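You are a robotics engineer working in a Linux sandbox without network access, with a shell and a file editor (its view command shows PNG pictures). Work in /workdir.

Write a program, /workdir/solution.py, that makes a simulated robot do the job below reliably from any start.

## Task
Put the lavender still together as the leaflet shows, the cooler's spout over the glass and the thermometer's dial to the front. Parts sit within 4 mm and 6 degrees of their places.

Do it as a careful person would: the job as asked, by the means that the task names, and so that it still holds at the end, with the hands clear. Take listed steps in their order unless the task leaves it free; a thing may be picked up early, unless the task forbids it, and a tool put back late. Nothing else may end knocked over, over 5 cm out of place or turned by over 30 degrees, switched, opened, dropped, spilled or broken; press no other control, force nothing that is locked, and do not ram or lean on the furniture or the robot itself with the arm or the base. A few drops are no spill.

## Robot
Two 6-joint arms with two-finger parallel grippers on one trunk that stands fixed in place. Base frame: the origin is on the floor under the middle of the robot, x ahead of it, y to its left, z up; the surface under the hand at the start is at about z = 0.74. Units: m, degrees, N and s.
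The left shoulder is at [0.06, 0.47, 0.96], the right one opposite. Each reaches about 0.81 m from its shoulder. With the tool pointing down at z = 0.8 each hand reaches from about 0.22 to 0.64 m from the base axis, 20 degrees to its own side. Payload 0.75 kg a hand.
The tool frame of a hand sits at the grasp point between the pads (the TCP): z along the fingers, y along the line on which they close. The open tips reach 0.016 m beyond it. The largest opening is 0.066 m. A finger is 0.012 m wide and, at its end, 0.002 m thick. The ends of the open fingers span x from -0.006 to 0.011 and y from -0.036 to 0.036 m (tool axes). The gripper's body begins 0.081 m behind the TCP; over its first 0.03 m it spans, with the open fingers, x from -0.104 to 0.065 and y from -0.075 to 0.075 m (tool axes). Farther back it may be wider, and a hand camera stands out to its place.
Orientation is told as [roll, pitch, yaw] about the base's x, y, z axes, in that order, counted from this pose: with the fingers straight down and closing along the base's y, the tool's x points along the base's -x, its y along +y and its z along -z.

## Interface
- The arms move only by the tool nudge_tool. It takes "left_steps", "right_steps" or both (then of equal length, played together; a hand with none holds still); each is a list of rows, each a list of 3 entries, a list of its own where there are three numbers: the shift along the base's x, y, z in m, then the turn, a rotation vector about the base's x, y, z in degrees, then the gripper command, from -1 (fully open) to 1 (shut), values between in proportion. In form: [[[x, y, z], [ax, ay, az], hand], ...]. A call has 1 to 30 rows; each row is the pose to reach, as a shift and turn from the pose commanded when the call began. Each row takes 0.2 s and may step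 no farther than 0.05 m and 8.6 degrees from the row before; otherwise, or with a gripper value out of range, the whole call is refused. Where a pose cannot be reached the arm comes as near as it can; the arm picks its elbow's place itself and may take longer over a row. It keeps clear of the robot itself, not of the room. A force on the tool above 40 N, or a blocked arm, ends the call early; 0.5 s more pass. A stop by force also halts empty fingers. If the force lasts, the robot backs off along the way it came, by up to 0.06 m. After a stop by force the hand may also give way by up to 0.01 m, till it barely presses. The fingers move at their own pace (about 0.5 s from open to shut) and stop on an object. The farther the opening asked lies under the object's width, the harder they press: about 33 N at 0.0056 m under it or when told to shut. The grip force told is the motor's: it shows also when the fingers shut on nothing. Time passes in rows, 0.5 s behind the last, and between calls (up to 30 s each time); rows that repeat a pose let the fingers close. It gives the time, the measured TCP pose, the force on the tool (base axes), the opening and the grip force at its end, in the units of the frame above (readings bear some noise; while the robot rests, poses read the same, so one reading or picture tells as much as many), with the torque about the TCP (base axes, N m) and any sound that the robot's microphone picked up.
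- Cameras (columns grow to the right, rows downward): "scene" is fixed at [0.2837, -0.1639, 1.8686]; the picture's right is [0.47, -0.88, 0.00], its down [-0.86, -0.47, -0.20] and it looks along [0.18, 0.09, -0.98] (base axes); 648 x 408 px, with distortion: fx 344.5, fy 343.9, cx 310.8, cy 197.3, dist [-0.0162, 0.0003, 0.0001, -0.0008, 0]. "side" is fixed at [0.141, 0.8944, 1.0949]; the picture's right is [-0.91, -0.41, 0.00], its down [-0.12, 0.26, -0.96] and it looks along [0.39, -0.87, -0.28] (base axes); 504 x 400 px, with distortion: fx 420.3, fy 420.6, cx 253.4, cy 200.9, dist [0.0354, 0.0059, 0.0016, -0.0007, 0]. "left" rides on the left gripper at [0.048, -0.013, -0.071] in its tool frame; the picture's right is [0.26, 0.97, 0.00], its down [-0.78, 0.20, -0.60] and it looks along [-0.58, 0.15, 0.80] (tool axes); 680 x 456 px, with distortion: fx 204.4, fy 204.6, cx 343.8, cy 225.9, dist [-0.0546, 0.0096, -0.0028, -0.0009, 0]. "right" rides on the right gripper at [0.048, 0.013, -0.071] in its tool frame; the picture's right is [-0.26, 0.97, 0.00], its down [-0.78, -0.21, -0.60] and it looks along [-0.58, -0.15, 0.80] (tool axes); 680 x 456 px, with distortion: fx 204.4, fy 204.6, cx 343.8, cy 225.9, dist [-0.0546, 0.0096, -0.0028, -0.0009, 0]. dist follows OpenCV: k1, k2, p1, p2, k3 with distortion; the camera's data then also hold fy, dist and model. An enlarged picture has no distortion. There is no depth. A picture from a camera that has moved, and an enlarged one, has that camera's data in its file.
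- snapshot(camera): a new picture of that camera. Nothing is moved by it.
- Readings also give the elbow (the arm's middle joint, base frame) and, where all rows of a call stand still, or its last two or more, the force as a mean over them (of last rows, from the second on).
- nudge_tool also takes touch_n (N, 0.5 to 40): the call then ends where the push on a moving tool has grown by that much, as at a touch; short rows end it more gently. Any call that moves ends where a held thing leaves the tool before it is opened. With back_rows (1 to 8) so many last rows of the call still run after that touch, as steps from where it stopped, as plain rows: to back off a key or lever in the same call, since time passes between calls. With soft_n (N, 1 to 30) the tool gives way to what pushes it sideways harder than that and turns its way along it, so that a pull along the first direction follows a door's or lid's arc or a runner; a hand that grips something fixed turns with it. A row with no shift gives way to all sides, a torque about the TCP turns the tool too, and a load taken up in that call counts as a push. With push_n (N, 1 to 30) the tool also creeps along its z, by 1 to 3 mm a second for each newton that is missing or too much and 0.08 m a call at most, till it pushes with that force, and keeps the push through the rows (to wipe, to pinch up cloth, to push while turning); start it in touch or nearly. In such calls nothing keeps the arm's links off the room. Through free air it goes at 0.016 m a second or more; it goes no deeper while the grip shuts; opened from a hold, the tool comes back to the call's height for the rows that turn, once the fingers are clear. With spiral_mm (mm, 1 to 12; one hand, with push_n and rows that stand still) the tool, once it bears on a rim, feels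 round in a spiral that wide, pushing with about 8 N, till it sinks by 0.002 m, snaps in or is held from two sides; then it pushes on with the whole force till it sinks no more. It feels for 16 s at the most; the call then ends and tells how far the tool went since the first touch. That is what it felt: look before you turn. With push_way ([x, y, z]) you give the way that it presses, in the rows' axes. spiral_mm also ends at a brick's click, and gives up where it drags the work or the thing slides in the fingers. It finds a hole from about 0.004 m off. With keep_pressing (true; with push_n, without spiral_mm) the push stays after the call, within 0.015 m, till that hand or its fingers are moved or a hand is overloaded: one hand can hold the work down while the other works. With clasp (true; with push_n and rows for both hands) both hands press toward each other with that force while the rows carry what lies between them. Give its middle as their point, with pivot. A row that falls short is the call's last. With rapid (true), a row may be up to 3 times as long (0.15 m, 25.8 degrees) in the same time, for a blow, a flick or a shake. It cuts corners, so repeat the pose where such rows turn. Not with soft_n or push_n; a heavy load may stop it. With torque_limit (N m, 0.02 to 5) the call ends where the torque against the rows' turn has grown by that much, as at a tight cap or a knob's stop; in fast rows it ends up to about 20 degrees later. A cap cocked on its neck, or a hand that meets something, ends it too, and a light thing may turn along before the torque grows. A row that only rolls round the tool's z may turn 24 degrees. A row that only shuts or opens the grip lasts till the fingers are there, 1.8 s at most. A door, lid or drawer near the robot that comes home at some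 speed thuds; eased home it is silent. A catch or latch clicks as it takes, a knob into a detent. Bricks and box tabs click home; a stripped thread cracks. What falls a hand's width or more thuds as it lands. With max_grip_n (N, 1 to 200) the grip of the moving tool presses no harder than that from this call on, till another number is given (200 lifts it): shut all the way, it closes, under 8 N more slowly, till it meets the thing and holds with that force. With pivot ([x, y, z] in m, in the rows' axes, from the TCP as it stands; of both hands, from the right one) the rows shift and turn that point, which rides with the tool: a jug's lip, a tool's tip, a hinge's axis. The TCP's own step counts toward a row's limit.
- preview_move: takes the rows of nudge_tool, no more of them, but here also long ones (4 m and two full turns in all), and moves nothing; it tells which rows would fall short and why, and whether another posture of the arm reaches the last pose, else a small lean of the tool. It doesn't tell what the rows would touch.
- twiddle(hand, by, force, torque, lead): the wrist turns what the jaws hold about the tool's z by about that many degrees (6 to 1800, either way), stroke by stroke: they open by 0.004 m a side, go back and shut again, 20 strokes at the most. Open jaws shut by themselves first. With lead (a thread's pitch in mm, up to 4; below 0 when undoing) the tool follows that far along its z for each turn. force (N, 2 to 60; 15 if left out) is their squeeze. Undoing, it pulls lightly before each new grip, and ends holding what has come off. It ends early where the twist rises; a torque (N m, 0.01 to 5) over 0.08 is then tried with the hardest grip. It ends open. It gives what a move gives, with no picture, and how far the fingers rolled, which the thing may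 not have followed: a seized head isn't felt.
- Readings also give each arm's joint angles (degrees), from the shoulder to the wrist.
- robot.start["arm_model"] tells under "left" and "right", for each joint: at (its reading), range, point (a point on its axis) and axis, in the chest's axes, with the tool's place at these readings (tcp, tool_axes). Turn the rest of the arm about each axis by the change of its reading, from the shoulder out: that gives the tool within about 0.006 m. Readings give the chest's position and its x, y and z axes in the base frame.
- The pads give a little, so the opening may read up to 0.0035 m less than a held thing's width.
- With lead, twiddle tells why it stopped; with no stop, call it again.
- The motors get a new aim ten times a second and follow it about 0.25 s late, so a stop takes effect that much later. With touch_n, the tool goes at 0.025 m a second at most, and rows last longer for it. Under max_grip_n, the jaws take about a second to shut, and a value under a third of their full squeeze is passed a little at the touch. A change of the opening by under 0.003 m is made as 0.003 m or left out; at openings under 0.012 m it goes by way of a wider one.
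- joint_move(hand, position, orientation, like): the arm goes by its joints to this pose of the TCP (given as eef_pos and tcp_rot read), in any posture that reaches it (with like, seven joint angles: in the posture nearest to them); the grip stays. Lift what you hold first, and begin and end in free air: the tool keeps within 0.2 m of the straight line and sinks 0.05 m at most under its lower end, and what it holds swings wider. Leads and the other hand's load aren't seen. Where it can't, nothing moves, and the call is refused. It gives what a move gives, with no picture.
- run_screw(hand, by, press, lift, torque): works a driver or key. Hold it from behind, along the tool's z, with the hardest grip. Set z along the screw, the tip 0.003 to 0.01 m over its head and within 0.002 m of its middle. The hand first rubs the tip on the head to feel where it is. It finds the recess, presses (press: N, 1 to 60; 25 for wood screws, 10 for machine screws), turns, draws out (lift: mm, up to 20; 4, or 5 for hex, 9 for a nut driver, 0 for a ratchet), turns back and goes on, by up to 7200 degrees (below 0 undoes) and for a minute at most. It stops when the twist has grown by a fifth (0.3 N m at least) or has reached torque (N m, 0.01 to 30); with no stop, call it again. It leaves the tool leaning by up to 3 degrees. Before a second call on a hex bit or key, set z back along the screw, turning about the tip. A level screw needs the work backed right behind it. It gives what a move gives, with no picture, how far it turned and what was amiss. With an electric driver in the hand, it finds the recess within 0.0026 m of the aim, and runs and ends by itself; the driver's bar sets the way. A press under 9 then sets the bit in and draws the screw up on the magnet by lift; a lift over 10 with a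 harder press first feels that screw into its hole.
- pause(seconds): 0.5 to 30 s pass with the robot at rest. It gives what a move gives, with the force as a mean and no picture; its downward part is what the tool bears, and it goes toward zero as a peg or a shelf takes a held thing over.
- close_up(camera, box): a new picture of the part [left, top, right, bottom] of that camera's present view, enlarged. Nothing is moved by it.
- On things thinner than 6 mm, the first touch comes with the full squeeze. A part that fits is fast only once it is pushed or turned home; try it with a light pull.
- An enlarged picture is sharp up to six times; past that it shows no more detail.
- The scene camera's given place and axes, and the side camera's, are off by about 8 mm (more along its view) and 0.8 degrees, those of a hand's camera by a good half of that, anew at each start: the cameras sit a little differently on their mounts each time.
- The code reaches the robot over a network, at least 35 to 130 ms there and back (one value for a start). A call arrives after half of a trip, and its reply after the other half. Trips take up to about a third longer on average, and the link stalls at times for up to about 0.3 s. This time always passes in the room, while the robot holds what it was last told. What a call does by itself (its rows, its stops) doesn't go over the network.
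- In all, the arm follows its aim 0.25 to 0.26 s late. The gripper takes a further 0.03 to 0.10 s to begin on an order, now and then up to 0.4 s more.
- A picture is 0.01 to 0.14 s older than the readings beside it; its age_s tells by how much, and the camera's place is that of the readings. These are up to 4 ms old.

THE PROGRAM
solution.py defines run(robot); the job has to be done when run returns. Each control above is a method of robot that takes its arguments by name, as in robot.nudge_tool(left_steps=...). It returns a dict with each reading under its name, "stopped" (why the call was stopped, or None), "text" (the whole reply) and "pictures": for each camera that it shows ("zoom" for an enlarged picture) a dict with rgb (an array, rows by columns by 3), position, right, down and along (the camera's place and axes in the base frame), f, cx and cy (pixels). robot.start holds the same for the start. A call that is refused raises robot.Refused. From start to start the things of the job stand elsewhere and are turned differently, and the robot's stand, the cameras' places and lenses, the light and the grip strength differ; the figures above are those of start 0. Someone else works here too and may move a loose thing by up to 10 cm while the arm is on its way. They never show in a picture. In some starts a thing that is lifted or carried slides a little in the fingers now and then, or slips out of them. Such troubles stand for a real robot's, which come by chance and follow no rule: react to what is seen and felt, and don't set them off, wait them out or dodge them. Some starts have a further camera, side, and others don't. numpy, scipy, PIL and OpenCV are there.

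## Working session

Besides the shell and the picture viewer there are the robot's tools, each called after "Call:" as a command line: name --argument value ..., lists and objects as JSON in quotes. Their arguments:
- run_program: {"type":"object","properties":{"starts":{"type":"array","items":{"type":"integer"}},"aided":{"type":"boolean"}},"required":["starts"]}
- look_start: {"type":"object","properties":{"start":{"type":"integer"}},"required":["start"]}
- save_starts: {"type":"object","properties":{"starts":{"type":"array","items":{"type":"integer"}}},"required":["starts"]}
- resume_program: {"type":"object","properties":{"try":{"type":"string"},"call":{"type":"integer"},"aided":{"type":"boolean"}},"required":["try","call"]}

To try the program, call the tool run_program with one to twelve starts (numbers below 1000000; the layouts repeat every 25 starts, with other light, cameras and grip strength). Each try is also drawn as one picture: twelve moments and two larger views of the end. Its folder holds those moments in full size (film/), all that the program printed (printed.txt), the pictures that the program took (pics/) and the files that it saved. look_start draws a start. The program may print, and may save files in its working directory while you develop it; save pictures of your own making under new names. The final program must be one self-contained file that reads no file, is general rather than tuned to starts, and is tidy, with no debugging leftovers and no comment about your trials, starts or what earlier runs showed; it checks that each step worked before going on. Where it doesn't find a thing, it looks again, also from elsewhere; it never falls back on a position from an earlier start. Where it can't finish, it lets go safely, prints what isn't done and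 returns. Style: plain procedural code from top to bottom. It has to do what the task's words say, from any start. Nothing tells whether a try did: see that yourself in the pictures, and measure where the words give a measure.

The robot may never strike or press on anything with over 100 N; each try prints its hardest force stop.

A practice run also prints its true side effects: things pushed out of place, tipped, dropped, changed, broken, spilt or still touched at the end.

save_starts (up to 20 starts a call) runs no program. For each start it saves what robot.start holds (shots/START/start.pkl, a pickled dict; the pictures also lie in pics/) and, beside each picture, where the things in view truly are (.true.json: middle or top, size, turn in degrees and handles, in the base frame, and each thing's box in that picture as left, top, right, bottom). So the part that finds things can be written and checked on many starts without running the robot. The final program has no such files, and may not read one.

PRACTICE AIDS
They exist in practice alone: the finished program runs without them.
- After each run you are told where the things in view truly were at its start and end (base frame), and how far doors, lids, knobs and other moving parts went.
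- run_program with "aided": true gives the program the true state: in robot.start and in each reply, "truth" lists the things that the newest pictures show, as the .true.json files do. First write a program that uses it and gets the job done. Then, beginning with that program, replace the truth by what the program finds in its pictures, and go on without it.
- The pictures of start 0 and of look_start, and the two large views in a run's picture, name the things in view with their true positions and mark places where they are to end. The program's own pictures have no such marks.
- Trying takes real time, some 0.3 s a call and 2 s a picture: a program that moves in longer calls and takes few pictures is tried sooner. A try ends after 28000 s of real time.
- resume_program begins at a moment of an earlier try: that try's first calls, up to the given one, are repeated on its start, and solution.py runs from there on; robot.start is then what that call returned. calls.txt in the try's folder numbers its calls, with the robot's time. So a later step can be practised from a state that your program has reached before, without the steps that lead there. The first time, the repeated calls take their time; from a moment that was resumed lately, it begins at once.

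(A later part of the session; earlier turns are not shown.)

```bash
cd /workdir; cat src/60_plan.py src/70_move.py
```

```text
# ---------------------------------------------------------------- choosing grasps and ways

UP = np.array([0.0, 0.0, 1.0])
PAD = np.array([4, 0, 5]) * MM
GRIP_AXES = {"z": np.eye(3), "y": about("x", -np.pi / 2), "x": about("y", -np.pi / 2), "faces": about("z", np.pi / 2)}

# Where a part is held: a point (mm) and the axis through it, how far from that the pads meet, the width between
# them and the opening to come with (mm), the least, best and most tilt of the tool from the axis (degrees), and
# how far short of the point the pads stay (mm).
Grip = namedtuple("Grip", "centre axis offset width opening tilts short", defaults=[0])
GRIPS = {
    "burner": [Grip((0, 0, 19), "z", 0, 49.6, 66, (0, 30, 70))],
    "glass": [Grip((0, 0, 35), "z", 0, 44, 64, (0, 30, 70))],
    "stove": [Grip((0, 0, 50), "z", 45.2, 3.6, 22, (-30, 10, 30))],
    "pedestal": [Grip((0, 0, 61), "z", 0, 56, 66, (0, 30, 70))],
    "pot": [Grip((0, 0, 81), "z", 0, 56, 66, (0, 30, 70))],
    "bucket": [Grip((0, 0, 73), "z", 42.7, 2.3, 22, (-30, 10, 30))],
    "column": [Grip((0, 0, 35), "z", 0, 55.6, 66, (0, 30, 70))],
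    "coil": [Grip((0, 0, 96), "z", 0, 22, 42, (0, 30, 70))],
    "sieve": [Grip((0, 0, 53), "z", 0, 11.8, 32, (0, 40, 80))],
    "dome": [Grip((0, 0, 79), "z", 0, 22, 42, (0, 40, 70))],
    "pipe": [Grip((0, -72, 137.3), "y", 0, 11.8, 32, (40, 90, 140))],
    "dial": [Grip((0, 0, 60), "faces", 0, 12.4, 30, (0, 45, 90)), Grip((-1, 0, 60.8), "x", 0, 31.8, 46, (0, 30, 90))],
    "rest": [Grip((0, 0, 84), "z", 0, 32, 52, (0, 35, 70))],
}
FALLEN_GRIPS = {
    "stove": [Grip((0, 0, 7), "z", 45.2, 3.6, 22, (150, 170, 210))],
    "pedestal": [Grip((0, 0, 9), "z", 0, 56, 66, (50, 130, 180))],
    "pot": [Grip((0, 0, 81), "z", 27.2, 1.5, 20, (-60, 0, 60))],
    "coil": [Grip((0, 0, 45), "z", 0, 53, 66, (20, 50, 130))],
    "sieve": [Grip((0, 0, 16), "z", 0, 47, 64, (20, 50, 180))],
    "pipe": [Grip((0, 0, 116), "z", 0, 17.8, 36, (20, 50, 90)), Grip((0, -170, 60), "z", 0, 11.8, 30, (20, 50, 90))],
    "dial": [Grip((-6.8, 0, 60.8), "x", 0, 31.8, 46, (0, 30, 70)),
             Grip((6.8, 0, 60.8), "x", 0, 31.8, 46, (110, 150, 180))],
}

# A pose at which a part is taken or left, what it stands on there, the lifts (mm) from which it goes in and at
# which it is clear of all, and how far beside it to aim (mm).
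Stop = namedtuple("Stop", "pose support entry clear aside", defaults=[(0, 0)])
Move = namedtuple("Move", "cost hand grip grasp start goal")

# How far a way may bulge: up, toward the shoulder, outward round it, and with the tool swung aside.
DETOURS = list(product((0, 0.03, 0.06, 0.1, 0.15, 0.2, 0.27), (0, 0.05, 0.11, 0.16, 0.21), (0, 0.07, 0.14), [0]))
LEVEL_DETOURS = list(product([0], np.arange(0, 0.26, 0.05), (0, 0.05, 0.1, 0.15), (0, -0.03, 0.03, -0.06, 0.06)))


def is_upright(belief, name):
    return pose_of(belief, name)[2, 2] > 0.9


def grips_for(belief, name):
    """A part that has fallen over may be taken from any side, and with the very tips of the fingers."""
    if is_upright(belief, name):
        return GRIPS[name]
    grips = [grip if grip.offset or name == "pipe" else grip._replace(tilts=(20, 50, 180)) for grip in GRIPS[name][:1]]
    grips += FALLEN_GRIPS.get(name, [])
    return grips + [grip._replace(short=6.5) for grip in grips if grip.width < 25 and not grip.offset]


def grasps_of(grip):
    """Tool poses in a part's frame (azimuths x other choices) and what speaks against each."""
    least, best, most = grip.tilts
    tilts, flips = (grid.ravel() for grid in np.meshgrid(np.arange(least, most + 1, 5 + 5 * (most > 90)), (0, 180)))
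    azimuths = np.arange(0, 360, 180 if grip.axis == "faces" else 10)
    axes = GRIP_AXES[grip.axis] @ aimed(azimuths[:, None] * DEG, tilts * DEG)
    pads = np.array(grip.centre) * MM + grip.offset * MM * axes[..., 1]
    axes = axes @ about("z", flips * DEG)
    return frame(pads - axes @ (PAD + UP * grip.short * MM), axes), ((tilts - best) / 45) ** 2 + 0.2 * grip.short


def way_out(tool):
    """The way in which open fingers leave a part: as nearly upward as their plane allows."""
    closing = tool[..., :3, 1]
    return unit(UP - closing * closing[..., 2:] - 0.3 * tool[..., :3, 2])


def shifted(pose, shift):
    return frame(shift) @ pose


def balls_at(poses, balls):
    centres = apply(poses, balls[:, :3])
    return np.concatenate([centres, np.broadcast_to(balls[:, 3:], centres.shape[:-1] + (1,))], -1)


def with_load(belief, name):
    """A thing and what stands on it and goes with it."""
    return [other for other in things_in(belief) if name and name in (other, belief["parent"][other])]


def cloud_of(belief, names, axes=np.eye(4)):
    """The points of these things, in the given frame."""
    return np.concatenate([apply(inverse(axes) @ pose_of(belief, name), CLOUDS[name]) for name in names])


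def room_without(job, name):
    """What there is to keep clear of."""
    belief = job["belief"]
    others = [other for other in things_in(belief) if other not in with_load(belief, name)]
    return cKDTree(cloud_of(belief, others) if others else np.zeros((1, 3)), 64), job["leaflet"]


def gaps(room, balls, floor=TABLE):
    """How far each ball is from the things, the table, the leaning leaflet and the robot's own stand."""
    tree, leaflet = room
    x, y, z, radius = np.moveaxis(balls, -1, 0)
    return np.min([tree.query(balls[..., :3], eps=0.1, distance_upper_bound=0.095)[0], z - floor,
                   np.max([leaflet + 0.3 * (z - TABLE) - x, 0.05 - y, z - TABLE - 0.35], 0),
                   np.maximum(x - 0.2, z - 0.83),
                   np.maximum(np.hypot(x - 0.06, np.abs(y) - 0.47) - 0.1, z - 1.03)], 0) - radius


def strain(joints):
    """A cost that grows toward the ends of the joints' useful ranges."""
    margin = np.minimum(joints - LOWEST, HIGHEST - joints) / DEG
    cost = 2 * np.exp(-np.abs(margin) / 10).sum(-1) + 0.25 * (joints[..., 3] ** 2 + 0.5 * joints[..., 5] ** 2)
    stretch = np.clip((55 * DEG - joints[..., 2]) / (12 * DEG), 0, None) ** 2
    return np.where((margin > 0).all(-1), cost + stretch, np.inf)


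def crowding(gap, least, enough):
    return np.where(gap > least, 4 * np.clip((enough - gap) / (enough - least), 0, 1) ** 2, np.inf)


def station_cost(job, hand, room, tools, opening, width, lift):
    """What speaks against working at these tool poses, coming by way_out and lifting straight up."""
    stations = np.stack([tools] + [shifted(tools, way_out(tools) * back) for back in (0.02, 0.045)]
                        + [shifted(tools, UP * lift)], -3)
    joints = joints_to_reach(job["belief"], hand, stations)
    cost = strain(joints).max(-1)
    cost[np.abs(joints - joints[..., :1, :]).max((-1, -2)) > 60 * DEG] = np.inf
    balls = np.r_[hand_balls(hand, width)[:2 * len(FINGER_BALLS)], hand_balls(hand, opening)]
    cost[(tools[..., 2, :3] @ balls[:, :3].T + tools[..., 2, 3:] - balls[:, 3]).min(-1) < TABLE - 0.001] = np.inf
    open_to = np.isfinite(cost)
    balls = balls_at(stations[open_to], balls), arm_balls(hand, joints[open_to])[..., 9:, :]
    gap = gaps(room, np.concatenate(balls, -2)).min(-2)
    fingers = 4 * len(FINGER_BALLS)
    cost[open_to] += crowding(gap[:, :fingers].min(-1), -0.001, 0.012) + crowding(gap[:, fingers:].min(-1), 0.007, 0.03)
    return cost


def self_cost(cloud, grip, grasps):
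    """What speaks against these grasps on account of the part's own shape."""
    balls, fingers = hand_balls("right", grip.opening * MM), 2 * len(FINGER_BALLS)
    balls = np.r_[balls, balls[fingers:] * (1, -1, 1, 1)]
    centres = apply(grasps.reshape(-1, 4, 4), balls[:, :3])
    gap = cKDTree(cloud).query(centres, distance_upper_bound=0.06)[0] - balls[:, 3]
    cost = crowding(gap[:, :fingers].min(1), 0.0005, 0.003) + crowding(gap[:, fingers:].min(1), 0.005, 0.015)
    return cost.reshape(grasps.shape[:2])


def grasp_costs(job, name, stops):
    """For each grip and hand: the grasps, and what speaks against each of them at each stop."""
    belief, room = job["belief"], room_without(job, name)
    cloud = cloud_of(belief, with_load(belief, name), pose_of(belief, name))
    for grip in grips_for(belief, name):
        grasps, cost = grasps_of(grip)
        cost = (cost + self_cost(cloud, grip, grasps)) / 2
        alike = 1 if grip.axis != "z" else len(grasps) if name in ROUND else ALIKE_TURNS.get(name, 1)
        widths = grip.opening * MM, grip.width * MM
        for hand in HANDS:
            yield hand, grip, grasps, alike, np.array([
                cost + station_cost(job, hand, room, stop.pose @ grasps, *widths, stop.clear * MM + 0.01)
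                for stop in stops])


def moves_between(job, name, start, goal):
    """The hands and grasps that take a part from start to goal, or to a pose that looks the same; the best first."""
    moves = []
    for hand, grip, grasps, alike, (taking, giving) in grasp_costs(job, name, (start, goal)):
        for steps in range(0, len(grasps), len(grasps) // alike):
            end = goal.pose @ frame(axes=about("z", 2 * np.pi * steps / len(grasps)))
            twist = np.linalg.norm(turn_of(end[:3, :3] @ start.pose[:3, :3].T))
            total = (taking + np.roll(giving, -steps, 0)).ravel() + 0.3 * twist ** 2
            moves += [Move(total[k], hand, grip, grasps.reshape(-1, 4, 4)[k], start, goal._replace(pose=end))
                      for k in np.argsort(total)[:12] if np.isfinite(total[k])]
    return sorted(moves, key=lambda move: move.cost)


def joint_lines(belief, hand, start, end, detour, count=33):
    """Two ways between joint readings, by a detour: one turns the tool evenly, the other the wrist's joints."""
    parts = np.linspace(0, 1, count)[:, None]
    eased, bulge = 0.5 - 0.5 * np.cos(np.pi * parts), np.sin(np.pi * parts)
    tools = tool_at(belief, hand, np.array([start, end]))
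    wrists = tools[:, :3, 3] - WRIST * tools[:, :3, 2] - SHOULDER[hand]
    ends = np.c_[wrists[:, 2], np.hypot(wrists[:, 0], wrists[:, 1]), np.arctan2(wrists[:, 1], wrists[:, 0]), (0, 0)]
    detour = np.multiply(detour, (1, -1, 2.5 if hand == "left" else -2.5, 10))
    height, radius, swing, aside = (ends[0] + eased * (ends[1] - ends[0]) + bulge * detour).T
    wrists = SHOULDER[hand] + np.c_[radius * np.cos(swing), radius * np.sin(swing), height]
    axes = about("z", aside) @ turn(eased * turn_of(tools[1, :3, :3] @ tools[0, :3, :3].T)) @ tools[0, :3, :3]
    even = joints_to_reach(belief, hand, frame(wrists + WRIST * axes[..., 2], axes))
    even[0], even[-1] = start, end
    return even, np.c_[even[:, :3], start[3:] + eased * (end[3:] - start[3:])]


def best_way(job, hand, start, end, name=None, grasp=None):
    """Joint readings along a clear way between these two, with the named thing held by this grasp; or None."""
    belief, room, balls = job["belief"], room_without(job, name), hand_balls(hand, job["opening"][hand])
    if name:
        points = cloud_of(belief, with_load(belief, name), pose_of(belief, name) @ grasp)
        points = points[np.unique(np.floor(points / 0.014), axis=0, return_index=True)[1]]
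        balls = np.r_[balls, np.c_[points, np.full(len(points), 0.004)]]
    detours = LEVEL_DETOURS if name == "rest" else DETOURS
    best, best_cost = None, np.inf
    for length, detour in sorted((np.abs(detour).sum(), detour) for detour in detours):
        for joints in joint_lines(belief, hand, start, end, detour) if 4 * length < best_cost else ():
            beyond = np.maximum(LOWEST - joints, joints - HIGHEST).max(-1)
            steps, tools = np.abs(np.diff(joints, axis=0)), tool_at(belief, hand, joints)
            ups = (tools @ inverse(grasp))[:, 2, :3] if name else np.zeros((2, 3))
            tipping = np.linalg.norm(ups - ups[0], axis=1).max()
            cost = 4 * length + 0.2 * steps.sum() + 8 * tipping
            if beyond.max() > max(beyond[0], beyond[-1], 0) + 0.01 or steps.max() > 20 * DEG or cost >= best_cost:
                continue
            moving = np.concatenate([balls_at(tools, balls), arm_balls(hand, joints)[:, 7:]], 1)
            gap, height = gaps(room, moving, 0).min(1), (moving[..., 2] - moving[..., 3]).min(1) - TABLE
            away = [np.linalg.norm(tools[:, :3, 3] - tools[k, :3, 3], axis=1) for k in (0, -1)]
            wanted = np.minimum(0.045, np.minimum(gap[0] + 0.35 * away[0], gap[-1] + 0.35 * away[1]))
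            cost += 150 * (wanted - gap).max()
            clear = (gap > np.minimum(0.012, wanted - 0.004)) & (height > min(height[0], height[-1], 0.04) - 0.004)
            if clear.all() and cost < best_cost:
                best, best_cost = joints, cost
    return best


# ---------------------------------------------------------------- moving the arms

FULL_OPENING = 0.066


class Mishap(Exception):
    """A step did not go as planned."""


def take_in(job, reply):
    for hand in HANDS:
        axes = Rotation.from_euler("xyz", reply[hand + "_tcp_rot"], degrees=True).as_matrix() @ POINTING_DOWN
        joints = joints_for(hand, frame(reply[hand + "_eef_pos"], axes))
        job["belief"] = after_move(job["belief"], hand, joints, reply[hand + "_width"])


def resting_command(job, hand, joints):
    """The command under which the soft joints rest at these readings, and the friction's reach around it."""
    sag, band = give_of(hand, joints, job["load"][hand])
    return joints - sag + job["trim"][hand], band


def jump(job, hand, joints):
    """Goes by the robot's own joint move, which also sets the pose that later rows count from."""
    job["command"][hand] = resting_command(job, hand, joints)[0]
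    tool = linkage(hand, job["command"][hand])[0]
    angles = Rotation.from_matrix(tool[:3, :3] @ POINTING_DOWN).as_euler("xyz", degrees=True)
    take_in(job, job["robot"].joint_move(hand=hand, position=tool[:3, 3].tolist(), orientation=angles.tolist(),
                                         like=np.insert(COUNTING[hand] * joints / DEG, 2, 0).tolist()))


def stride(hand, joints):
    """The length of each step between joint values, a turn counting as the way of a point 0.3 m out."""
    tools = linkage(hand, joints)[0]
    turns = turn_of(tools[1:, :3, :3] @ tools[:-1, :3, :3].transpose(0, 2, 1))
    return np.maximum(np.linalg.norm(np.diff(tools[:, :3, 3], axis=0), axis=1), 0.3 * np.linalg.norm(turns, axis=1))


def forget(job, name):
    """Gives up the place of a thing, so that it will be searched for."""
    job["belief"] = without(job["belief"], *with_load(job["belief"], name))
    job["on rest"] = [other for other in job["on rest"] if other != name]
    job["done"] = [other for other in job["done"] if other in job["belief"]["value"]]


def check_hold(job, hand, stopped):
    """Makes sure that what the hand took is still between its fingers."""
    name, width = job["held"][hand], job["belief"]["width"][hand]
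    if name and ("left the tool" in stopped or width < max(0.4 * job["grip width"], job["grip width"] - 0.005)):
        job["held"][hand], job["load"][hand] = None, 0
        forget(job, name)
        raise Mishap(f"the {name} slipped out of the fingers")


def play(job, hand, commands, **options):
    """Sends joint commands as rows, with more rows between where a step would be too long."""
    commands = np.r_[[job["command"][hand]], commands]
    rows = np.concatenate([np.linspace(commands[k], commands[k + 1], 2 + int(length / 0.04))[1:]
                           for k, length in enumerate(stride(hand, commands))])
    grip = 1 - 2 * job["opening"][hand] / FULL_OPENING
    for batch in np.array_split(rows, -(-len(rows) // 30)):
        start = linkage(hand, job["command"][hand])[0]
        steps = [[(tool[:3, 3] - start[:3, 3]).tolist(), (turn_of(tool[:3, :3] @ start[:3, :3].T) / DEG).tolist(), grip]
                 for tool in linkage(hand, batch)[0]]
        reply = job["robot"].nudge_tool(**{hand + "_steps": steps}, **options)
        job["command"][hand] = batch[-1]
        take_in(job, reply)
        short = "out of reach" in reply["text"] or np.abs(job["belief"]["joints"][hand] - batch[-1]).max() > 7 * DEG
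        stopped = reply["stopped"] or "short of its aim" * bool(short)
        if stopped:
            jump(job, hand, job["belief"]["joints"][hand])
        check_hold(job, hand, stopped)
        if stopped:
            raise Mishap(f"the {hand} arm was {stopped}")


def follow(job, hand, way, pace):
    """Goes along joint readings, easing in and out, and leads each joint by its friction."""
    lengths = np.r_[0, np.cumsum(stride(hand, way) + 1e-9)]
    marks = lengths[-1] * (0.5 - 0.5 * np.cos(np.linspace(0, np.pi, 3 + int(1.57 * lengths[-1] / pace))))
    joints = np.stack([np.interp(marks, lengths, column) for column in way.T], 1)
    heading = np.tanh((joints - joints[np.maximum(np.arange(len(joints)) - 3, 0)]) / (0.15 * DEG))
    resting, band = resting_command(job, hand, joints)
    leading = resting + 0.95 * band * heading
    play(job, hand, np.r_[leading[1:], leading[-1:], leading[-1:], resting[-1:]])


def glide(job, hand, goal, pace=0.008):
    """Moves the tool along a straight line."""
    start, parts = pose_of(job["belief"], hand + " tool"), np.linspace(0, 1, 9)[:, None]
    axes = turn(parts * turn_of(goal[:3, :3] @ start[:3, :3].T)) @ start[:3, :3]
    way = joints_to_reach(job["belief"], hand, frame(start[:3, 3] + parts * (goal[:3, 3] - start[:3, 3]), axes))
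    if (np.maximum(LOWEST - way, way - HIGHEST) > 8 * DEG).any() or np.abs(np.diff(way, axis=0)).max() > 30 * DEG:
        raise Mishap(f"the {hand} arm cannot go straight there")
    follow(job, hand, way, pace)


def travel(job, hand, joints):
    """Goes by a clear way to these joint readings."""
    belief, name = job["belief"], job["held"][hand]
    way = best_way(job, hand, belief["joints"][hand], joints, name, inverse(belief["value"][name]) if name else None)
    if way is None:
        raise Mishap(f"the {hand} arm has no clear way")
    follow(job, hand, way, 0.028 if name else 0.038)


def miss_of(job, hand, goal, points):
    """How far these points of the tool are from where they should be: sideways, and too high."""
    miss = apply(pose_of(job["belief"], hand + " tool"), points) - apply(goal, points)
    return np.linalg.norm(miss[:, :2], axis=1).max(), miss[np.abs(miss[:, 2]).argmax(), 2]


def settle(job, hand, goal, points, sideways, upright, tries=6):
    """Coaxes the sticking joints till these points of the tool are in place; tells whether they are."""
    for attempt in range(tries + 1):
        aside, above = miss_of(job, hand, goal, points)
        there = aside < sideways * (1 + 0.1 * attempt) and abs(above) < upright * (1 + 0.1 * attempt)
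        if there or attempt == tries:
            return there
        target = joints_to_reach(job["belief"], hand, goal)
        error = target - job["belief"]["joints"][hand]
        job["trim"][hand] = np.clip(job["trim"][hand] + 0.3 * error, -1.5 * DEG, 1.5 * DEG)
        resting, band = resting_command(job, hand, target)
        push = resting + np.clip(4.5 * error, -0.85 * band, 0.85 * band)
        play(job, hand, [push, push, resting])


def set_opening(job, hand, opening, **options):
    job["opening"][hand] = opening
    play(job, hand, [job["command"][hand]] * 5, **options)


def parked_joints(hand):
    """Over the robot's own stand, out of the scene camera's view of the table, with an eye on the board."""
    inward = -1 if hand == "left" else 1
    return joints_for(hand, frame(SHOULDER[hand] + (0.11, 0.26 * inward, 0.1), aimed(35 * DEG * inward, 48 * DEG)))


def is_parked(job, hand):
    return np.abs(job["belief"]["joints"][hand] - parked_joints(hand)).max() < 5 * DEG


def park(job, hand):
    if not is_parked(job, hand):
        travel(job, hand, parked_joints(hand))
        if job["opening"][hand] < FULL_OPENING:
            set_opening(job, hand, FULL_OPENING)


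def stand_clear(job):
    for hand in HANDS:
        park(job, hand)
```

```bash
cd /workdir; cat src/75_look.py
```

```text
# ---------------------------------------------------------------- looking

GOOD_FIT, FAIR_FIT, POOR_FIT, NO_FIT, UNLIKELY = 0.45, 0.35, 0.3, 0.2, 0.05
ON_REST = {"pipe": frame(), "dial": frame((0, 0.046, 0))}
SEARCH_ORDER = ["board", "rest", "pot", "bucket", "dome", "stove", "pedestal", "coil", "column", "burner", "sieve",
                "glass"]
VIEWS = [(0.4, 0.12, 1.05, -25, 5), (0.4, 0.32, 1.0, 10, 15), (0.52, 0.25, 1.0, -70, 25), (0.45, 0.1, 0.97, -10, 20)]


def picture_of(job, camera, around=None):
    """A new picture; an enlarged one of the given points, where they are in view."""
    picture = None
    if around is not None:
        lens = job["lenses"][camera]
        local = apply(inverse(pose_of(job["belief"], camera + " camera")), around)
        pixels, size = project(lens, local), np.array(lens["rgb"].shape[1::-1])
        half = max(*(np.ptp(pixels, axis=0) / size / 2 * 1.15), 1 / 12) * size
        low = np.clip((pixels.min(0) + pixels.max(0)) / 2 - half, 0, np.maximum(size - 2 * half, 0))
        if half[0] < 0.45 * size[0] and local[:, 2].min() > 0.02:
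            box = np.r_[low, low + 2 * half].astype(int).tolist()
            picture = job["robot"].close_up(camera=camera, box=box)["pictures"]["zoom"]
    picture = picture or job["robot"].snapshot(camera=camera)["pictures"][camera]
    if camera not in job["colours"]:
        job["colours"][camera] = colour_table(colour_cast(job["lenses"][camera]))
    return prepare(dict(picture, camera=camera), job["colours"][camera])


def surroundings(belief, names, margin):
    points = cloud_of(belief, names)[::10]
    return np.r_[points - (margin, 0, 0), points + (margin, 0, 0), points - (0, margin, 0), points + (0, margin, 0)]


def overview(job, area=WORK_AREA):
    return picture_of(job, "scene", np.array(list(product(*area.T, [TABLE]))))


def fit_of(fits, names, few=2):
    """How well the named things fit a picture, taken together; few outline points count for little."""
    counts, qualities = np.array([fits.get(name, (0, 0)) for name in names]).T
    return counts @ qualities / (counts.sum() + few)


def resting_attitudes(name):
    """The poses in which a part can lie on the table when it has fallen over, with its middle over the origin."""
    mesh = MESHES[name]
    centre = mesh["areas"] @ mesh["centres"] / mesh["areas"].sum()
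    hull = ConvexHull(mesh["points"] - centre)
    normals, heights = hull.equations[:, :3], -hull.equations[:, 3]
    rocked = unit(normals[:, None] + np.array(list(product((-0.25, 0, 0.25), repeat=3))))
    balanced = (heights[:, None] * normals @ normals.T - heights).max(1) < 0.0005
    stable = np.flatnonzero(balanced & ((rocked @ hull.points[hull.vertices].T).max(-1).min(1) > heights - 0.0006))
    told_by = slice(0, 3) if name in ("pipe", "dial") else slice(2, 3)
    downs, attitudes = [-UP] * (name not in ("pipe", "dial")), []
    for k in stable[np.argsort(heights[stable])]:
        down = normals[k]
        if all(np.abs(down - other)[told_by].max() > 0.25 for other in downs):
            axes = Rotation.align_vectors([-UP], [down])[0].as_matrix()
            downs.append(down)
            attitudes.append(frame(heights[k] * UP - axes @ centre, axes))
    return attitudes


def attitudes_of(name, fallen):
    """The poses about the origin in which to look for a thing."""
    yaws = frame(axes=about("z", np.arange(0, 360, 10 if name in ("board", "rest", "pipe") else 20) * DEG))
    if name in ("board", "rest"):
        return list(yaws @ frame(-middle_of(name, np.eye(4)) * (1, 1, 0)))
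    attitudes = [] if name in ("pipe", "dial") else [frame()]
    for attitude in resting_attitudes(name) if fallen else []:
        attitudes += [attitude] if attitude[2, 2] < -0.99 else list(yaws @ attitude)
    return attitudes


def with_riders(belief, names):
    """The belief with the named parts at their places on the pipe rest."""
    for name in names:
        play_in_socket = spread((0.6, 0.6, 0.2), (0.4, 0.4, 4 if name == "dial" else 0.3))
        belief = with_frame(belief, name, ON_REST[name], play_in_socket, "rest")
    return belief


def sockets_of(job, name):
    """The poses off the table in which a part that was let go may have come to rest."""
    known, sockets = things_in(job["belief"]), []
    if name in STEPS and STEPS[name][0] in known and (name != "pipe" or "coil" in known):
        sockets.append(seat_of(job, name).pose)
    if name in ON_REST and "rest" in known:
        sockets.append(pose_of(job["belief"], "rest") @ ON_REST[name])
    return sockets


def laid_on(belief, picture, names, poses):
    """The beliefs that come of fitting a thing and its riders from each of these poses, the best first."""
    guesses = [fitted(with_riders(with_sighting(belief, picture, names[0], pose), names[1:]), [picture], names)
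               for pose in poses]
    return [trial for trial, _ in sorted(guesses, key=lambda guess: -fit_of(guess[1], names, 5))]


def lookalikes(belief, picture, name, middle):
    """The resting poses in which a thing's middle would show in the picture where this point does."""
    ray = pose_of(belief, picture["camera"] + " camera")[:3, 3] - middle
    poses = []
    for attitude in attitudes_of(name, True):
        shift = middle - middle_of(name, attitude)
        poses.append(on_ground(belief, picture, name, shifted(attitude, shift + ray * (TABLE - shift[2]) / ray[2])))
    return [pose for pose in poses if not overlaps(belief, name, pose)]


def likely_poses(belief, picture, name, fallen, area):
    """A few upright and a few lying poses in which a thing matches the picture's colours."""
    poses = []
    for _, pose in best_places(belief, picture, name, attitudes_of(name, fallen), area):
        pose = on_ground(belief, picture, name, pose)
        alike = [other for other in poses if (other[2, 2] > 0.99) == (pose[2, 2] > 0.99)]
        if len(alike) < (4 if pose[2, 2] > 0.99 else 8) and not overlaps(belief, name, pose) \
                and all(np.abs(pose - other).max() > 0.025 for other in alike):
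            poses.append(pose)
    if name in ("board", "rest"):
        poses += [pose @ frame(2 * middle_of(name, np.eye(4)) * (1, 1, 0), about("z", np.pi)) for pose in poses]
    return poses


def find(job, name, picture, area):
    """Searches a picture for a thing and checks the likeliest places closely; tells whether it was found."""
    names, fallen = [name] + job["on rest"] * (name == "rest"), name in job["touched"]
    belief, sockets = without(job["belief"], *names), sockets_of(job, name) if fallen else []
    trials = laid_on(belief, picture, names, sockets + likely_poses(belief, picture, name, fallen, area))
    lying = [trial for trial in trials if not is_upright(trial, name)]
    spots = [middle_of(name, pose_of(trial, name)) for trial in lying]
    elsewhere = [trial for trial, spot in zip(lying, spots) if np.linalg.norm(spot - spots[0]) > 0.04]
    best = POOR_FIT
    for trial in [trial for trial in trials if is_upright(trial, name)][:2] + lying[:1] + elsewhere[:1]:
        close = picture_of(job, picture["camera"], surroundings(trial, [name], 0.03))
        if not is_upright(trial, name):
            poses = lookalikes(belief, close, name, middle_of(name, pose_of(trial, name)))
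            trial = laid_on(belief, close, names, [pose_of(other, name) for other in lying] + poses)[0]
        trial, fits = fitted(loosened(trial, name, spread((1.5, 1.5, 0), 0)), [close], names)
        upright = is_upright(trial, name)
        if name in ("pot", "bucket", "stove", "coil") or name == "dial" and upright:
            trial = loosened(best_turned(trial, close, name), name, spread(0, (0, 0, 4)))
            trial, fits = fitted(trial, [close], names)
        fit, worth = (fit_of(fits, names, few) - UNLIKELY * (not upright) for few in (2, 20))
        if fit > GOOD_FIT and worth > best:
            job["belief"], best = trial, worth
    return best > POOR_FIT


def look(job, camera, around=None, but=None):
    """Takes a picture and learns from all that fits it, but for the named thing."""
    picture, belief = picture_of(job, camera, around), job["belief"]
    trial, fits = fitted(belief, [picture], [name for name in things_in(belief) if name not in with_load(belief, but)])
    sound = [name for name in fits if fits[name][1] > POOR_FIT]
    job["belief"] = trial if len(sound) == len(fits) else fitted(belief, [picture], sound)[0]
    return picture


def refind(job, pictures, name, slack):
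    """Lays a thing on the pictures, close to its believed pose or else off by about slack; tells whether it fits."""
    belief, names = job["belief"], with_load(job["belief"], name)
    held = name in job["held"].values()
    pivot = pose_of(belief, belief["parent"][name]) @ frame(PAD) if held else \
        frame(middle_of(name, pose_of(belief, name)))
    near, far = (fitted(loosened(belief, name, slack * part, pivot), pictures, names) for part in (1 / 6, 1))
    trial, fits = far if fit_of(far[1], names) > max(fit_of(near[1], names) + UNLIKELY, POOR_FIT) else near
    if fit_of(fits, names) > FAIR_FIT:
        job["belief"] = trial
    return fit_of(fits, names) > FAIR_FIT


def go_to_view(job, hand, view):
    x, y, z, azimuth, tilt = view
    side = 1 if hand == "left" else -1
    travel(job, hand, joints_for(hand, frame((x, side * y, z), aimed(side * azimuth * DEG, tilt * DEG))))


def get_to_know(job, hand):
    """Looks at the table from a few sides, to learn how this arm and its camera differ from their readings."""
    for view, opening in zip(VIEWS, (0.066, 0.02, 0.04, 0.066)):
        job["opening"][hand] = opening
        go_to_view(job, hand, view)
        picture = picture_of(job, hand)
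        job["belief"] = fitted(job["belief"], [picture], [f"{hand} finger {side}" for side in FINGER_MESHES])[0]
        job["belief"] = fitted(job["belief"], [picture], things_in(job["belief"]))[0]
    park(job, hand)


def missing(job):
    return [name for name in SEARCH_ORDER + ["pipe", "dial"]
            if name not in job["belief"]["value"] and name not in job["on rest"]]


def area_around(point, radius):
    return np.clip([point[:2] - radius, point[:2] + radius], *WORK_AREA)


def search(job, picture, area):
    for name in missing(job):
        find(job, name, picture, area)
    clouds = [cloud_of(job["belief"], [name]) for name in things_in(job["belief"])]
    job["leaflet"] = max([job["leaflet"]] + [cloud[:, 0].max() + 0.02 for cloud in clouds if cloud[:, 1].mean() > 0.1])


def search_from_above(job):
    """Searches the whole table, and then one enlarged part of it after another."""
    middles = np.array(list(product((0.39, 0.69), (-0.45, -0.15, 0.15, 0.45))))
    for area in [WORK_AREA] + [area_around(middle, 0.19) for middle in middles]:
        if missing(job):
            search(job, overview(job, area), area)


def go_to_see(job, point):
    """Brings the camera that gets there best near to a point; tells which one that is."""
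    axes = aimed(np.arange(-90, 91, 30) * DEG, 10 * DEG)
    backs = np.array([0.17, 0.24, 0.31])[:, None]
    tools = frame(point - backs[..., None] * (axes @ (-0.4, 0, 0.92)), axes)
    costs = np.array([station_cost(job, hand, room_without(job, None), tools, FULL_OPENING, 0, 0) + 15 * backs
                      for hand in HANDS])
    side, *choice = np.unravel_index(costs.argmin(), costs.shape)
    travel(job, HANDS[side], joints_to_reach(job["belief"], HANDS[side], tools[tuple(choice)]))
    return HANDS[side]


def fitted_at(belief, pictures, name, yaw):
    """Lays a thing on the pictures, starting from this turn; gives what that is worth, the belief and the fit."""
    belief = with_turn(belief, name, yaw - yaw_of(pose_of(belief, name)))
    belief, fits = fitted(loosened(belief, name, spread((1, 1, 0.5), (0, 0, 8))), pictures, [name])
    count, quality = fits.get(name, (0, 0))
    return count * (quality - POOR_FIT), belief, quality


def all_round(job, names, but=None):
    """Pictures of these things from both parked hands and from above."""
    stand_clear(job)
    return [look(job, camera, surroundings(job["belief"], names, 0.03), but) for camera in HANDS + ("scene",)]


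def look_over(job):
    """Gives up the seated parts that are no longer where they were put; the stove's bars hide the burner."""
    names = [name for name in job["done"] if name != "burner"]
    fits = fitted(job["belief"], all_round(job, names), names)[1] if names else {}
    for name, (count, quality) in fits.items():
        if count > 25 and quality < NO_FIT:
            forget(job, name)


def read_turn(job, name):
    """Tries a nearly round part at every turn against the views from all round."""
    pictures = all_round(job, [name], name)
    trials = [fitted_at(job["belief"], pictures, name, yaw) for yaw in turns_of(name)]
    _, trial, quality = max(trials, key=lambda entry: entry[0])
    for _ in range(6):
        _, trial, quality = fitted_at(job["belief"], pictures, name, yaw_of(pose_of(trial, name)))
    if quality > FAIR_FIT:
        job["belief"] = trial


def search_with_hands(job):
    """Looks for what the scene camera does not show from one place after another."""
    for hand in HANDS:
        for x, y, _, azimuth, tilt in VIEWS:
            if missing(job):
                go_to_view(job, hand, (x - 0.07, y, 1.14, azimuth, tilt + 10))
                search(job, look(job, hand), area_around(pose_of(job["belief"], hand + " tool")[:3, 3], 0.3))
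        park(job, hand)
    if missing(job):
        job["touched"].update(set(missing(job)) & set(STEPS))
        raise Mishap("could not find the " + " and the ".join(missing(job)))


def take_stock(job):
    """Checks from above that the loose things are where they were, and looks for those that are not."""
    picture = overview(job)
    for name in things_in(job["belief"]):
        if name != "board" and name not in job["done"] + job["on rest"]:
            names = with_load(job["belief"], name)
            fits = fitted(loosened(job["belief"], name, spread((1.5, 1.5, 0), 0)), [picture], names)[1]
            if fit_of(fits, names) < FAIR_FIT and sum(count for count, _ in fits.values()) > 15:
                forget(job, name)
    lost = missing(job)
    if not lost:
        return
    stand_clear(job)
    search_from_above(job)
    for name in lost:
        if name in job["touched"] and name not in missing(job):
            place = middle_of(name, pose_of(job["belief"], name))
            hand = go_to_see(job, place)
            if not find(job, name, look(job, hand), area_around(place, 0.04)):
                forget(job, name)
            park(job, hand)
    search_with_hands(job)
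```

```bash
cd /workdir; cat src/80_handle.py src/85_job.py src/90_run.py
```

```text
# ---------------------------------------------------------------- taking and placing

# Each part in the leaflet's order: what it stands on, where on that (mm), and the lifts (mm) from which it goes in
# and at which it is clear of all.
STEPS = {
    "burner": ("board", (18, 85, 16), 10, 25),
    "glass": ("board", (-44, -85, 16), 10, 25),
    "stove": ("board", (18, 85, 16), 10, 58),
    "pedestal": ("board", (18, -85, 16), 10, 25),
    "pot": ("stove", (0, 0, 50), 12, 28),
    "bucket": ("pedestal", (0, 0, 69), 11, 28),
    "column": ("pot", (0, 0, 80), 12, 28),
    "coil": ("bucket", (0, 0, 10), 10, 90),
    "sieve": ("column", (0, 0, 9), 45, 58),
    "dome": ("column", (0, 0, 42), 12, 42),
    "pipe": ("dome", (0, 0, -14.6), 15, 30),
    "dial": ("pipe", (0, 0, 93.6), 24, 38),
}
WEIGHTS = {"burner": 0.9, "glass": 0.6, "stove": 0.6, "pedestal": 0.6, "pot": 1.6, "bucket": 1.1, "column": 0.6,
           "coil": 1.0, "sieve": 0.4, "dome": 0.8, "pipe": 0.6, "dial": 0.3, "rest": 1.4}
BACK = 0.05
ASIDES = [(0, 0), (0, 0), (1.5, 0), (-0.75, 1.3), (-0.75, -1.3)]
SHOVED, SLID, SETTLED = spread((6, 6, 0), (0, 0, 5)), spread((5, 1, 5), (3, 8, 3)), spread(2.5, 3)


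def seat_of(job, name):
    """Where a part belongs, going by where the part under it stands."""
    support, place, entry, clear = STEPS[name]
    belief = job["belief"]
    pose = frame(apply(pose_of(belief, support), np.array(place) * MM), pose_of(belief, "board")[:3, :3])
    if name == "pipe":
        head, tail = apply(pose_of(belief, "dome"), (0, 0, 0.0857)), apply(pose_of(belief, "coil"), (0, 0, 0.105))
        axes = about("z", np.arctan2(tail[0] - head[0], head[1] - tail[1]))
        pose = frame((*(head + tail)[:2] / 2, pose[2, 3]), axes) @ frame((0, 0.085, 0))
    return Stop(pose, support, entry, clear)


def stack_under(name):
    """The parts that bear this one, down to the board."""
    support = STEPS[name][0]
    return [] if support == "board" else [support] + stack_under(support)


def place_on_board(name):
    return np.sum([STEPS[part][1] for part in [name] + stack_under(name)], 0) * MM


def drift_of(job, name):
    """How far (mm) to draw a part aside within its socket, so that the small errors of a stack do not add up."""
    way = apply(pose_of(job["belief"], "board"), place_on_board(name)) - seat_of(job, name).pose[:3, 3]
    return np.clip(0.6 * way[:2] / MM, -0.8, 0.8)


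def feet_of(name):
    """The points of a part that have to find their seat."""
    return np.array({"pipe": [(0, 0, 92), (0, -170, 18)], "dial": [(0, 0, 20)]}.get(name, [(0, 0, 0)])) * MM


def is_seated(job, name):
    error = inverse(seat_of(job, name).pose) @ pose_of(job["belief"], name)
    marks = np.r_[feet_of(name), [np.array(GRIPS[name][0].centre) * MM]]
    miss = apply(error, marks) - marks
    yaw = 0 if name in ROUND + ("coil",) else wrap(yaw_of(error), 2 * np.pi / ALIKE_TURNS.get(name, 1))
    return np.linalg.norm(miss[:, :2], axis=1).max() < 0.0035 and np.abs(miss[:, 2]).max() < 0.003 \
        and error[2, 2] > np.cos(4.5 * DEG) and abs(yaw) < 4.5 * DEG


def tool_of(job, hand):
    return pose_of(job["belief"], hand + " tool")


def over_seat(job, name):
    return name in STEPS and np.linalg.norm((pose_of(job["belief"], name) - seat_of(job, name).pose)[:2, 3]) < 0.03


def pictures_at(job, hand, name):
    """Pictures of a part by this hand's camera and, over its seat, also by the other hand's from the side."""
    pictures = [look(job, hand, but=name)]
    if over_seat(job, name):
        around = surroundings(job["belief"], [name], 0.025)
        height = max((pose_of(job["belief"], name) - seat_of(job, name).pose)[2, 3], 0) + 0.03
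        pictures.append(look(job, other_hand(hand), np.r_[around, around - UP * height], name))
    return pictures


def look_at(job, hand, name, slack):
    """Finds a part again that may have moved by about slack, or by far more."""
    if not any(refind(job, pictures_at(job, hand, name), name, wider * slack) for wider in (1, 2.5)):
        if not job["held"][hand]:
            forget(job, name)
        raise Mishap(f"the {name} is not where it should be")


def take(job, name, move):
    """Grips and lifts a part, unless it turns out to stand too far from where the move expects it; tells which."""
    hand = move.hand
    park(job, other_hand(hand))
    job["opening"][hand] = move.grip.opening * MM
    tool = move.start.pose @ move.grasp
    travel(job, hand, joints_to_reach(job["belief"], hand, shifted(tool, way_out(tool) * BACK)))
    for back in (0.028, 0, 0):
        look_at(job, hand, name, SHOVED if name not in job["touched"] else np.maximum(SHOVED, SETTLED))
        if (np.abs(pose_of(job["belief"], name) - move.start.pose)[:3] > (0.15, 0.15, 0.15, 0.015)).any():
            return False
        tool = pose_of(job["belief"], name) @ move.grasp
        goal = shifted(tool, way_out(tool) * back)
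        if np.linalg.norm(goal[:3, 3] - tool_of(job, hand)[:3, 3]) > 0.006:
            glide(job, hand, goal)
        settle(job, hand, goal, [PAD], 0.002 if back else 0.001, 0.004 if back else 0.0013)
    job["touched"].add(name)
    set_opening(job, hand, 0)
    if not -min(0.005, 0.7 * move.grip.width * MM) < job["belief"]["width"][hand] - move.grip.width * MM < 0.004:
        raise Mishap(f"the fingers did not close on the {name}")
    job["on rest"] = [other for other in job["on rest"] if other != name]
    belief = fastened(job["belief"], name, hand + " tool")
    job["belief"] = loosened(belief, name, spread(1, 1.5), tool_of(job, hand) @ frame(PAD))
    job["held"][hand], job["load"][hand] = name, sum(WEIGHTS[part] for part in with_load(belief, name))
    job["move"], job["grip width"] = move, belief["width"][hand]
    glide(job, hand, shifted(tool_of(job, hand), UP * move.start.clear * MM))
    look_at(job, hand, name, SLID)
    return True


def tool_for(job, name, stop, lift):
    """The tool's pose that holds the part this many millimetres over its stop, as things are now believed to stand."""
    pose = stop.pose
    if stop.support:
        seat = seat_of(job, name).pose
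        pose = seat @ frame(axes=about("z", np.round(yaw_of(inverse(seat) @ pose) / (10 * DEG)) * 10 * DEG))
    return shifted(pose, np.r_[stop.aside, lift] * MM) @ inverse(job["belief"]["value"][name])


def bring_to(job, hand, name, stop, lift, sideways, upright):
    feet, goal = apply(job["belief"]["value"][name], feet_of(name)), tool_for(job, name, stop, lift)
    aside, above = miss_of(job, hand, goal, feet)
    if max(aside, abs(above)) > 0.005:
        glide(job, hand, goal)
    settle(job, hand, goal, feet, sideways, upright)


def lower(job, hand, name, stop):
    """Lowers the held part from just over its stop; tells whether it went all the way down."""
    feet = apply(job["belief"]["value"][name], feet_of(name))
    if stop.support:
        stop = stop._replace(aside=stop.aside + drift_of(job, name))
    for lift in np.linspace(stop.entry, -1.5, 2 + stop.entry // 20)[1:]:
        glide(job, hand, tool_for(job, name, stop, lift), 0.004)
        if miss_of(job, hand, tool_for(job, name, stop, lift), feet)[1] > 0.007:
            break
    else:
        settle(job, hand, tool_for(job, name, stop, -1), feet, 0.003, 0.002, 2)
    refind(job, pictures_at(job, hand, name), name, SLID)
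    feet = apply(job["belief"]["value"][name], feet_of(name))
    return miss_of(job, hand, tool_for(job, name, stop, 0), feet)[1] < 0.0025


def back_off(job, hand):
    """Draws the open hand away by its way out or, where that is not clear, more along its own axis."""
    tool, room = tool_of(job, hand), room_without(job, None)
    ways = BACK * unit(way_out(tool) - np.array([[0], [1], [10]]) * tool[:3, 2])
    tools = shifted(tool, ways[:, None] * np.array([[0.4], [0.7], [1]]))
    gap = gaps(room, balls_at(tools, hand_balls(hand, job["opening"][hand]))).min((1, 2))
    glide(job, hand, tools[np.minimum(gap, -0.002).argmax(), -1])


def let_go(job, hand, opening):
    name = job["held"][hand]
    if name:
        job["belief"] = loosened(fastened(job["belief"], name, None), name, spread(0.7, (0.7, 0.7, 3)))
    job["held"][hand], job["load"][hand] = None, 0
    set_opening(job, hand, opening)
    job["trim"][hand] = np.zeros(6)
    back_off(job, hand)


def put(job, name, move, stop):
    hand = move.hand
    travel(job, hand, joints_to_reach(job["belief"], hand, tool_for(job, name, stop, stop.clear + 5)))
    for aside in ASIDES:
        stop = stop._replace(aside=aside)
        look_at(job, hand, name, SLID)
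        bring_to(job, hand, name, stop, stop.clear, 0.002, 0.004)
        for _ in range(2):
            look_at(job, hand, name, SLID)
            bring_to(job, hand, name, stop, stop.entry, 0.0008 if stop.support else 0.003, 0.002)
        if lower(job, hand, name, stop):
            let_go(job, hand, move.grip.opening * MM)
            look_at(job, hand, name, SETTLED)
            return
        job["trim"][hand] = np.zeros(6)
        glide(job, hand, shifted(tool_of(job, hand), UP * stop.clear * MM))
        if stop.support:
            job["belief"] = loosened(job["belief"], stop.support, spread((1, 1, 0.3), 0.2))
    raise Mishap(f"the {name} does not go down")


def set_down(job, hand):
    """Lowers the held part, wherever it is, till it stands on something, and lets go of it."""
    name, start = job["held"][hand], tool_of(job, hand)
    for depth in np.arange(0.008, start[2, 3] - TABLE, 0.008):
        glide(job, hand, shifted(start, -UP * depth))
        if tool_of(job, hand)[2, 3] > start[2, 3] - depth + 0.006:
            break
    let_go(job, hand, job["move"].grip.opening * MM)
    forget(job, name)


# ---------------------------------------------------------------- the job

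STAGE = frame((-0.165, -0.06, 0))
COMFORTABLE = 2.5
MOST_MOVES = 12
CHECKED_AFTER = {"bucket": ("bucket",), "dome": ("pot", "bucket")}
RESTING_AREAS = [(np.arange(0.4, 0.61, 0.04), side * np.arange(0.24, 0.45, 0.04)) for side in (-1, 1)] \
    + [(np.arange(0.31, 0.36, 0.02), np.arange(-0.1, 0.11, 0.04))]


def on_table(name, pose):
    return Stop(pose, None, 8, 14 if name == "rest" else 35)


def standing(job, name):
    """The stop at which a part is now."""
    stop = on_table(name, pose_of(job["belief"], name))
    return stop._replace(clear=max(stop.clear, STEPS[name][3])) if over_seat(job, name) else stop


def best_move(job, name, goal):
    """The best move of a thing to a stop that has a clear way, or None."""
    for move in moves_between(job, name, standing(job, name), goal)[:15]:
        ends = [joints_to_reach(job["belief"], move.hand, shifted(stop.pose, UP * stop.clear * MM) @ move.grasp)
                for stop in (move.start, move.goal)]
        if best_way(job, move.hand, *ends, name, move.grasp) is not None:
            return move
    return None


def resting_places(job, name):
    """Stops at which a part may be put down to be taken anew: free spots of the table, or its seat, turned."""
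    room, seat = room_without(job, name), seat_of(job, name)
    yaws = frame(axes=about("z", np.arange(0, 360, 40) * DEG))
    attitudes = [] if name in ("pipe", "dial") else [frame()] if name in ROUND else list(yaws)
    if not is_upright(job["belief"], name):
        attitudes += [yaw @ attitude for attitude in resting_attitudes(name) for yaw in yaws
                      if attitude[2, 2] > -0.9 and (name != "dial" or abs(attitude[2, 0]) > 0.9)]
    stops = [seat._replace(pose=seat.pose @ yaw) for yaw in yaws[1:] if name == "dial"]
    for area in RESTING_AREAS:
        spots = np.array([(x, y, TABLE) for x, y in product(*area)])
        free = room[0].query(spots + UP * 0.02)[0].clip(0, 0.12) - 0.1 * np.linalg.norm(spots - spots.mean(0), axis=1)
        poses = [shifted(attitude, spots[free.argmax()]) for attitude in attitudes]
        stops += [on_table(name, pose) for pose in poses
                  if room[0].query(apply(pose, CLOUDS[name][::5]))[0].min() > 0.015]
    return stops


def next_move(job, name):
    """A move to the part's seat, or else the first of the moves that get it there by way of the table."""
    direct = best_move(job, name, seat_of(job, name))
    if direct and direct.cost < COMFORTABLE:
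        return direct
    stops = [standing(job, name)] + resting_places(job, name) + [seat_of(job, name)]
    hops = np.full((len(stops), len(stops)), np.inf)
    for _, _, _, alike, costs in grasp_costs(job, name, stops):
        costs = costs.reshape(len(stops), alike, -1).min(1)
        hops = np.minimum(hops, [0.8 + (row + costs).min(1) for row in costs])
    hops[0, -1] = 0.8 + direct.cost if direct else np.inf
    hops[:, 1:-1] += [5 * (stop.pose[2, 2] < 0.9) for stop in stops[1:-1]]
    to_go = np.r_[np.full(len(stops) - 1, np.inf), 0]
    for _ in range(3):
        to_go[1:] = np.minimum(to_go, (hops + to_go).min(1))[1:]
    total = hops[0] + to_go
    moves = (best_move(job, name, stops[k]) for k in np.argsort(total)[:6] if np.isfinite(total[k]))
    return next((move for move in moves if move), None)


def carry_out(job, name, move):
    if move is None:
        raise Mishap(f"there is no way to move the {name}")
    if take(job, name, move):
        put(job, name, move, move.goal)


def rest_is_at(job, pose):
    return np.abs(pose_of(job["belief"], "rest") - pose)[:3, 3].max() < 0.02


def set_aside(job, name):
    """Takes a seated part off again, to get at what is under it."""
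    moves = [best_move(job, name, stop) for stop in resting_places(job, name)]
    carry_out(job, name, min(filter(None, moves), key=lambda move: move.cost, default=None))
    if not over_seat(job, name):
        job["done"].remove(name)


def advance(job, name):
    """Makes the next move that brings a part nearer to its seat."""
    burden = [other for other in STEPS if other in job["done"] and name in stack_under(other)]
    if burden and not is_seated(job, name):
        return set_aside(job, burden[-1])
    stage = pose_of(job["belief"], "board") @ STAGE
    if name == "dial" and name in job["on rest"] and not rest_is_at(job, stage):
        move = best_move(job, "rest", on_table("rest", stage))
        if move:
            job["rest's place"] = move.start.pose if "rest" not in job["touched"] else job["rest's place"]
            return carry_out(job, "rest", move)
    if name in ("bucket", "coil") and is_upright(job["belief"], name) and not over_seat(job, name):
        read_turn(job, name)
    if not is_seated(job, name):
        carry_out(job, name, next_move(job, name))
    if is_seated(job, name):
        job["done"].append(name)
        for other in CHECKED_AFTER.get(name, ()):
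            read_turn(job, other)
            if not is_seated(job, other):
                job["done"].remove(other)


def free_hands(job):
    """After a mishap, puts back what a hand holds and takes both hands out of the way."""
    for hand in HANDS:
        if job["held"][hand]:
            try:
                put(job, job["held"][hand], job["move"], job["move"].start)
            except Mishap:
                if job["held"][hand]:
                    set_down(job, hand)
        elif not is_parked(job, hand):
            let_go(job, hand, max(job["opening"][hand], min(job["belief"]["width"][hand] + 0.02, FULL_OPENING)))
        park(job, hand)


def parts_left(job):
    return [name for name in STEPS if name not in job["done"]]


def rest_is_astray(job):
    return "rest" in job["touched"] and ("rest" in missing(job) or not rest_is_at(job, job["rest's place"]))


def get_ready(job):
    for hand in HANDS:
        jump(job, hand, parked_joints(hand))
    search_from_above(job)
    for hand in HANDS[::-1]:
        get_to_know(job, hand)


def assemble(job):
    """Goes on with the still from wherever it stands, till it is done or something goes wrong."""
    while parts_left(job) and job["moves"].count(parts_left(job)[0]) < MOST_MOVES:
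        take_stock(job)
        job["moves"].append(parts_left(job)[0])
        advance(job, parts_left(job)[0])
        if not parts_left(job):
            look_over(job)


def put_rest_back(job):
    for _ in range(3):
        if rest_is_astray(job):
            if "rest" in missing(job):
                take_stock(job)
            carry_out(job, "rest", best_move(job, "rest", on_table("rest", job["rest's place"])))


def persist(job, step, tries):
    """Takes a step; after a mishap, frees the hands and takes it again."""
    for _ in range(tries):
        try:
            if job["upset"]:
                free_hands(job)
                look_over(job)
            job["upset"] = False
            return step(job)
        except (Mishap, job["robot"].Refused) as mishap:
            print("Mishap:", mishap)
            job["upset"] = True


def run(robot):
    lenses = robot.start["pictures"]
    job = {"robot": robot, "lenses": lenses, "colours": {}, "belief": first_belief(lenses), "leaflet": 0.7,
           "trim": dict.fromkeys(HANDS, np.zeros(6)), "load": dict.fromkeys(HANDS, 0),
           "opening": dict.fromkeys(HANDS, FULL_OPENING), "held": dict.fromkeys(HANDS),
           "on rest": list(ON_REST), "touched": set(), "done": [], "moves": [], "upset": False}
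    take_in(job, robot.start)
    job["command"] = dict(job["belief"]["joints"])
    for step, tries in ((get_ready, 2), (assemble, 12), (put_rest_back, 3), (stand_clear, 3)):
        persist(job, step, tries)
    left = parts_left(job) + ["rest"] * rest_is_astray(job)
    print("Not in place: " + ", ".join(left) if left else "The still is put together.")
```

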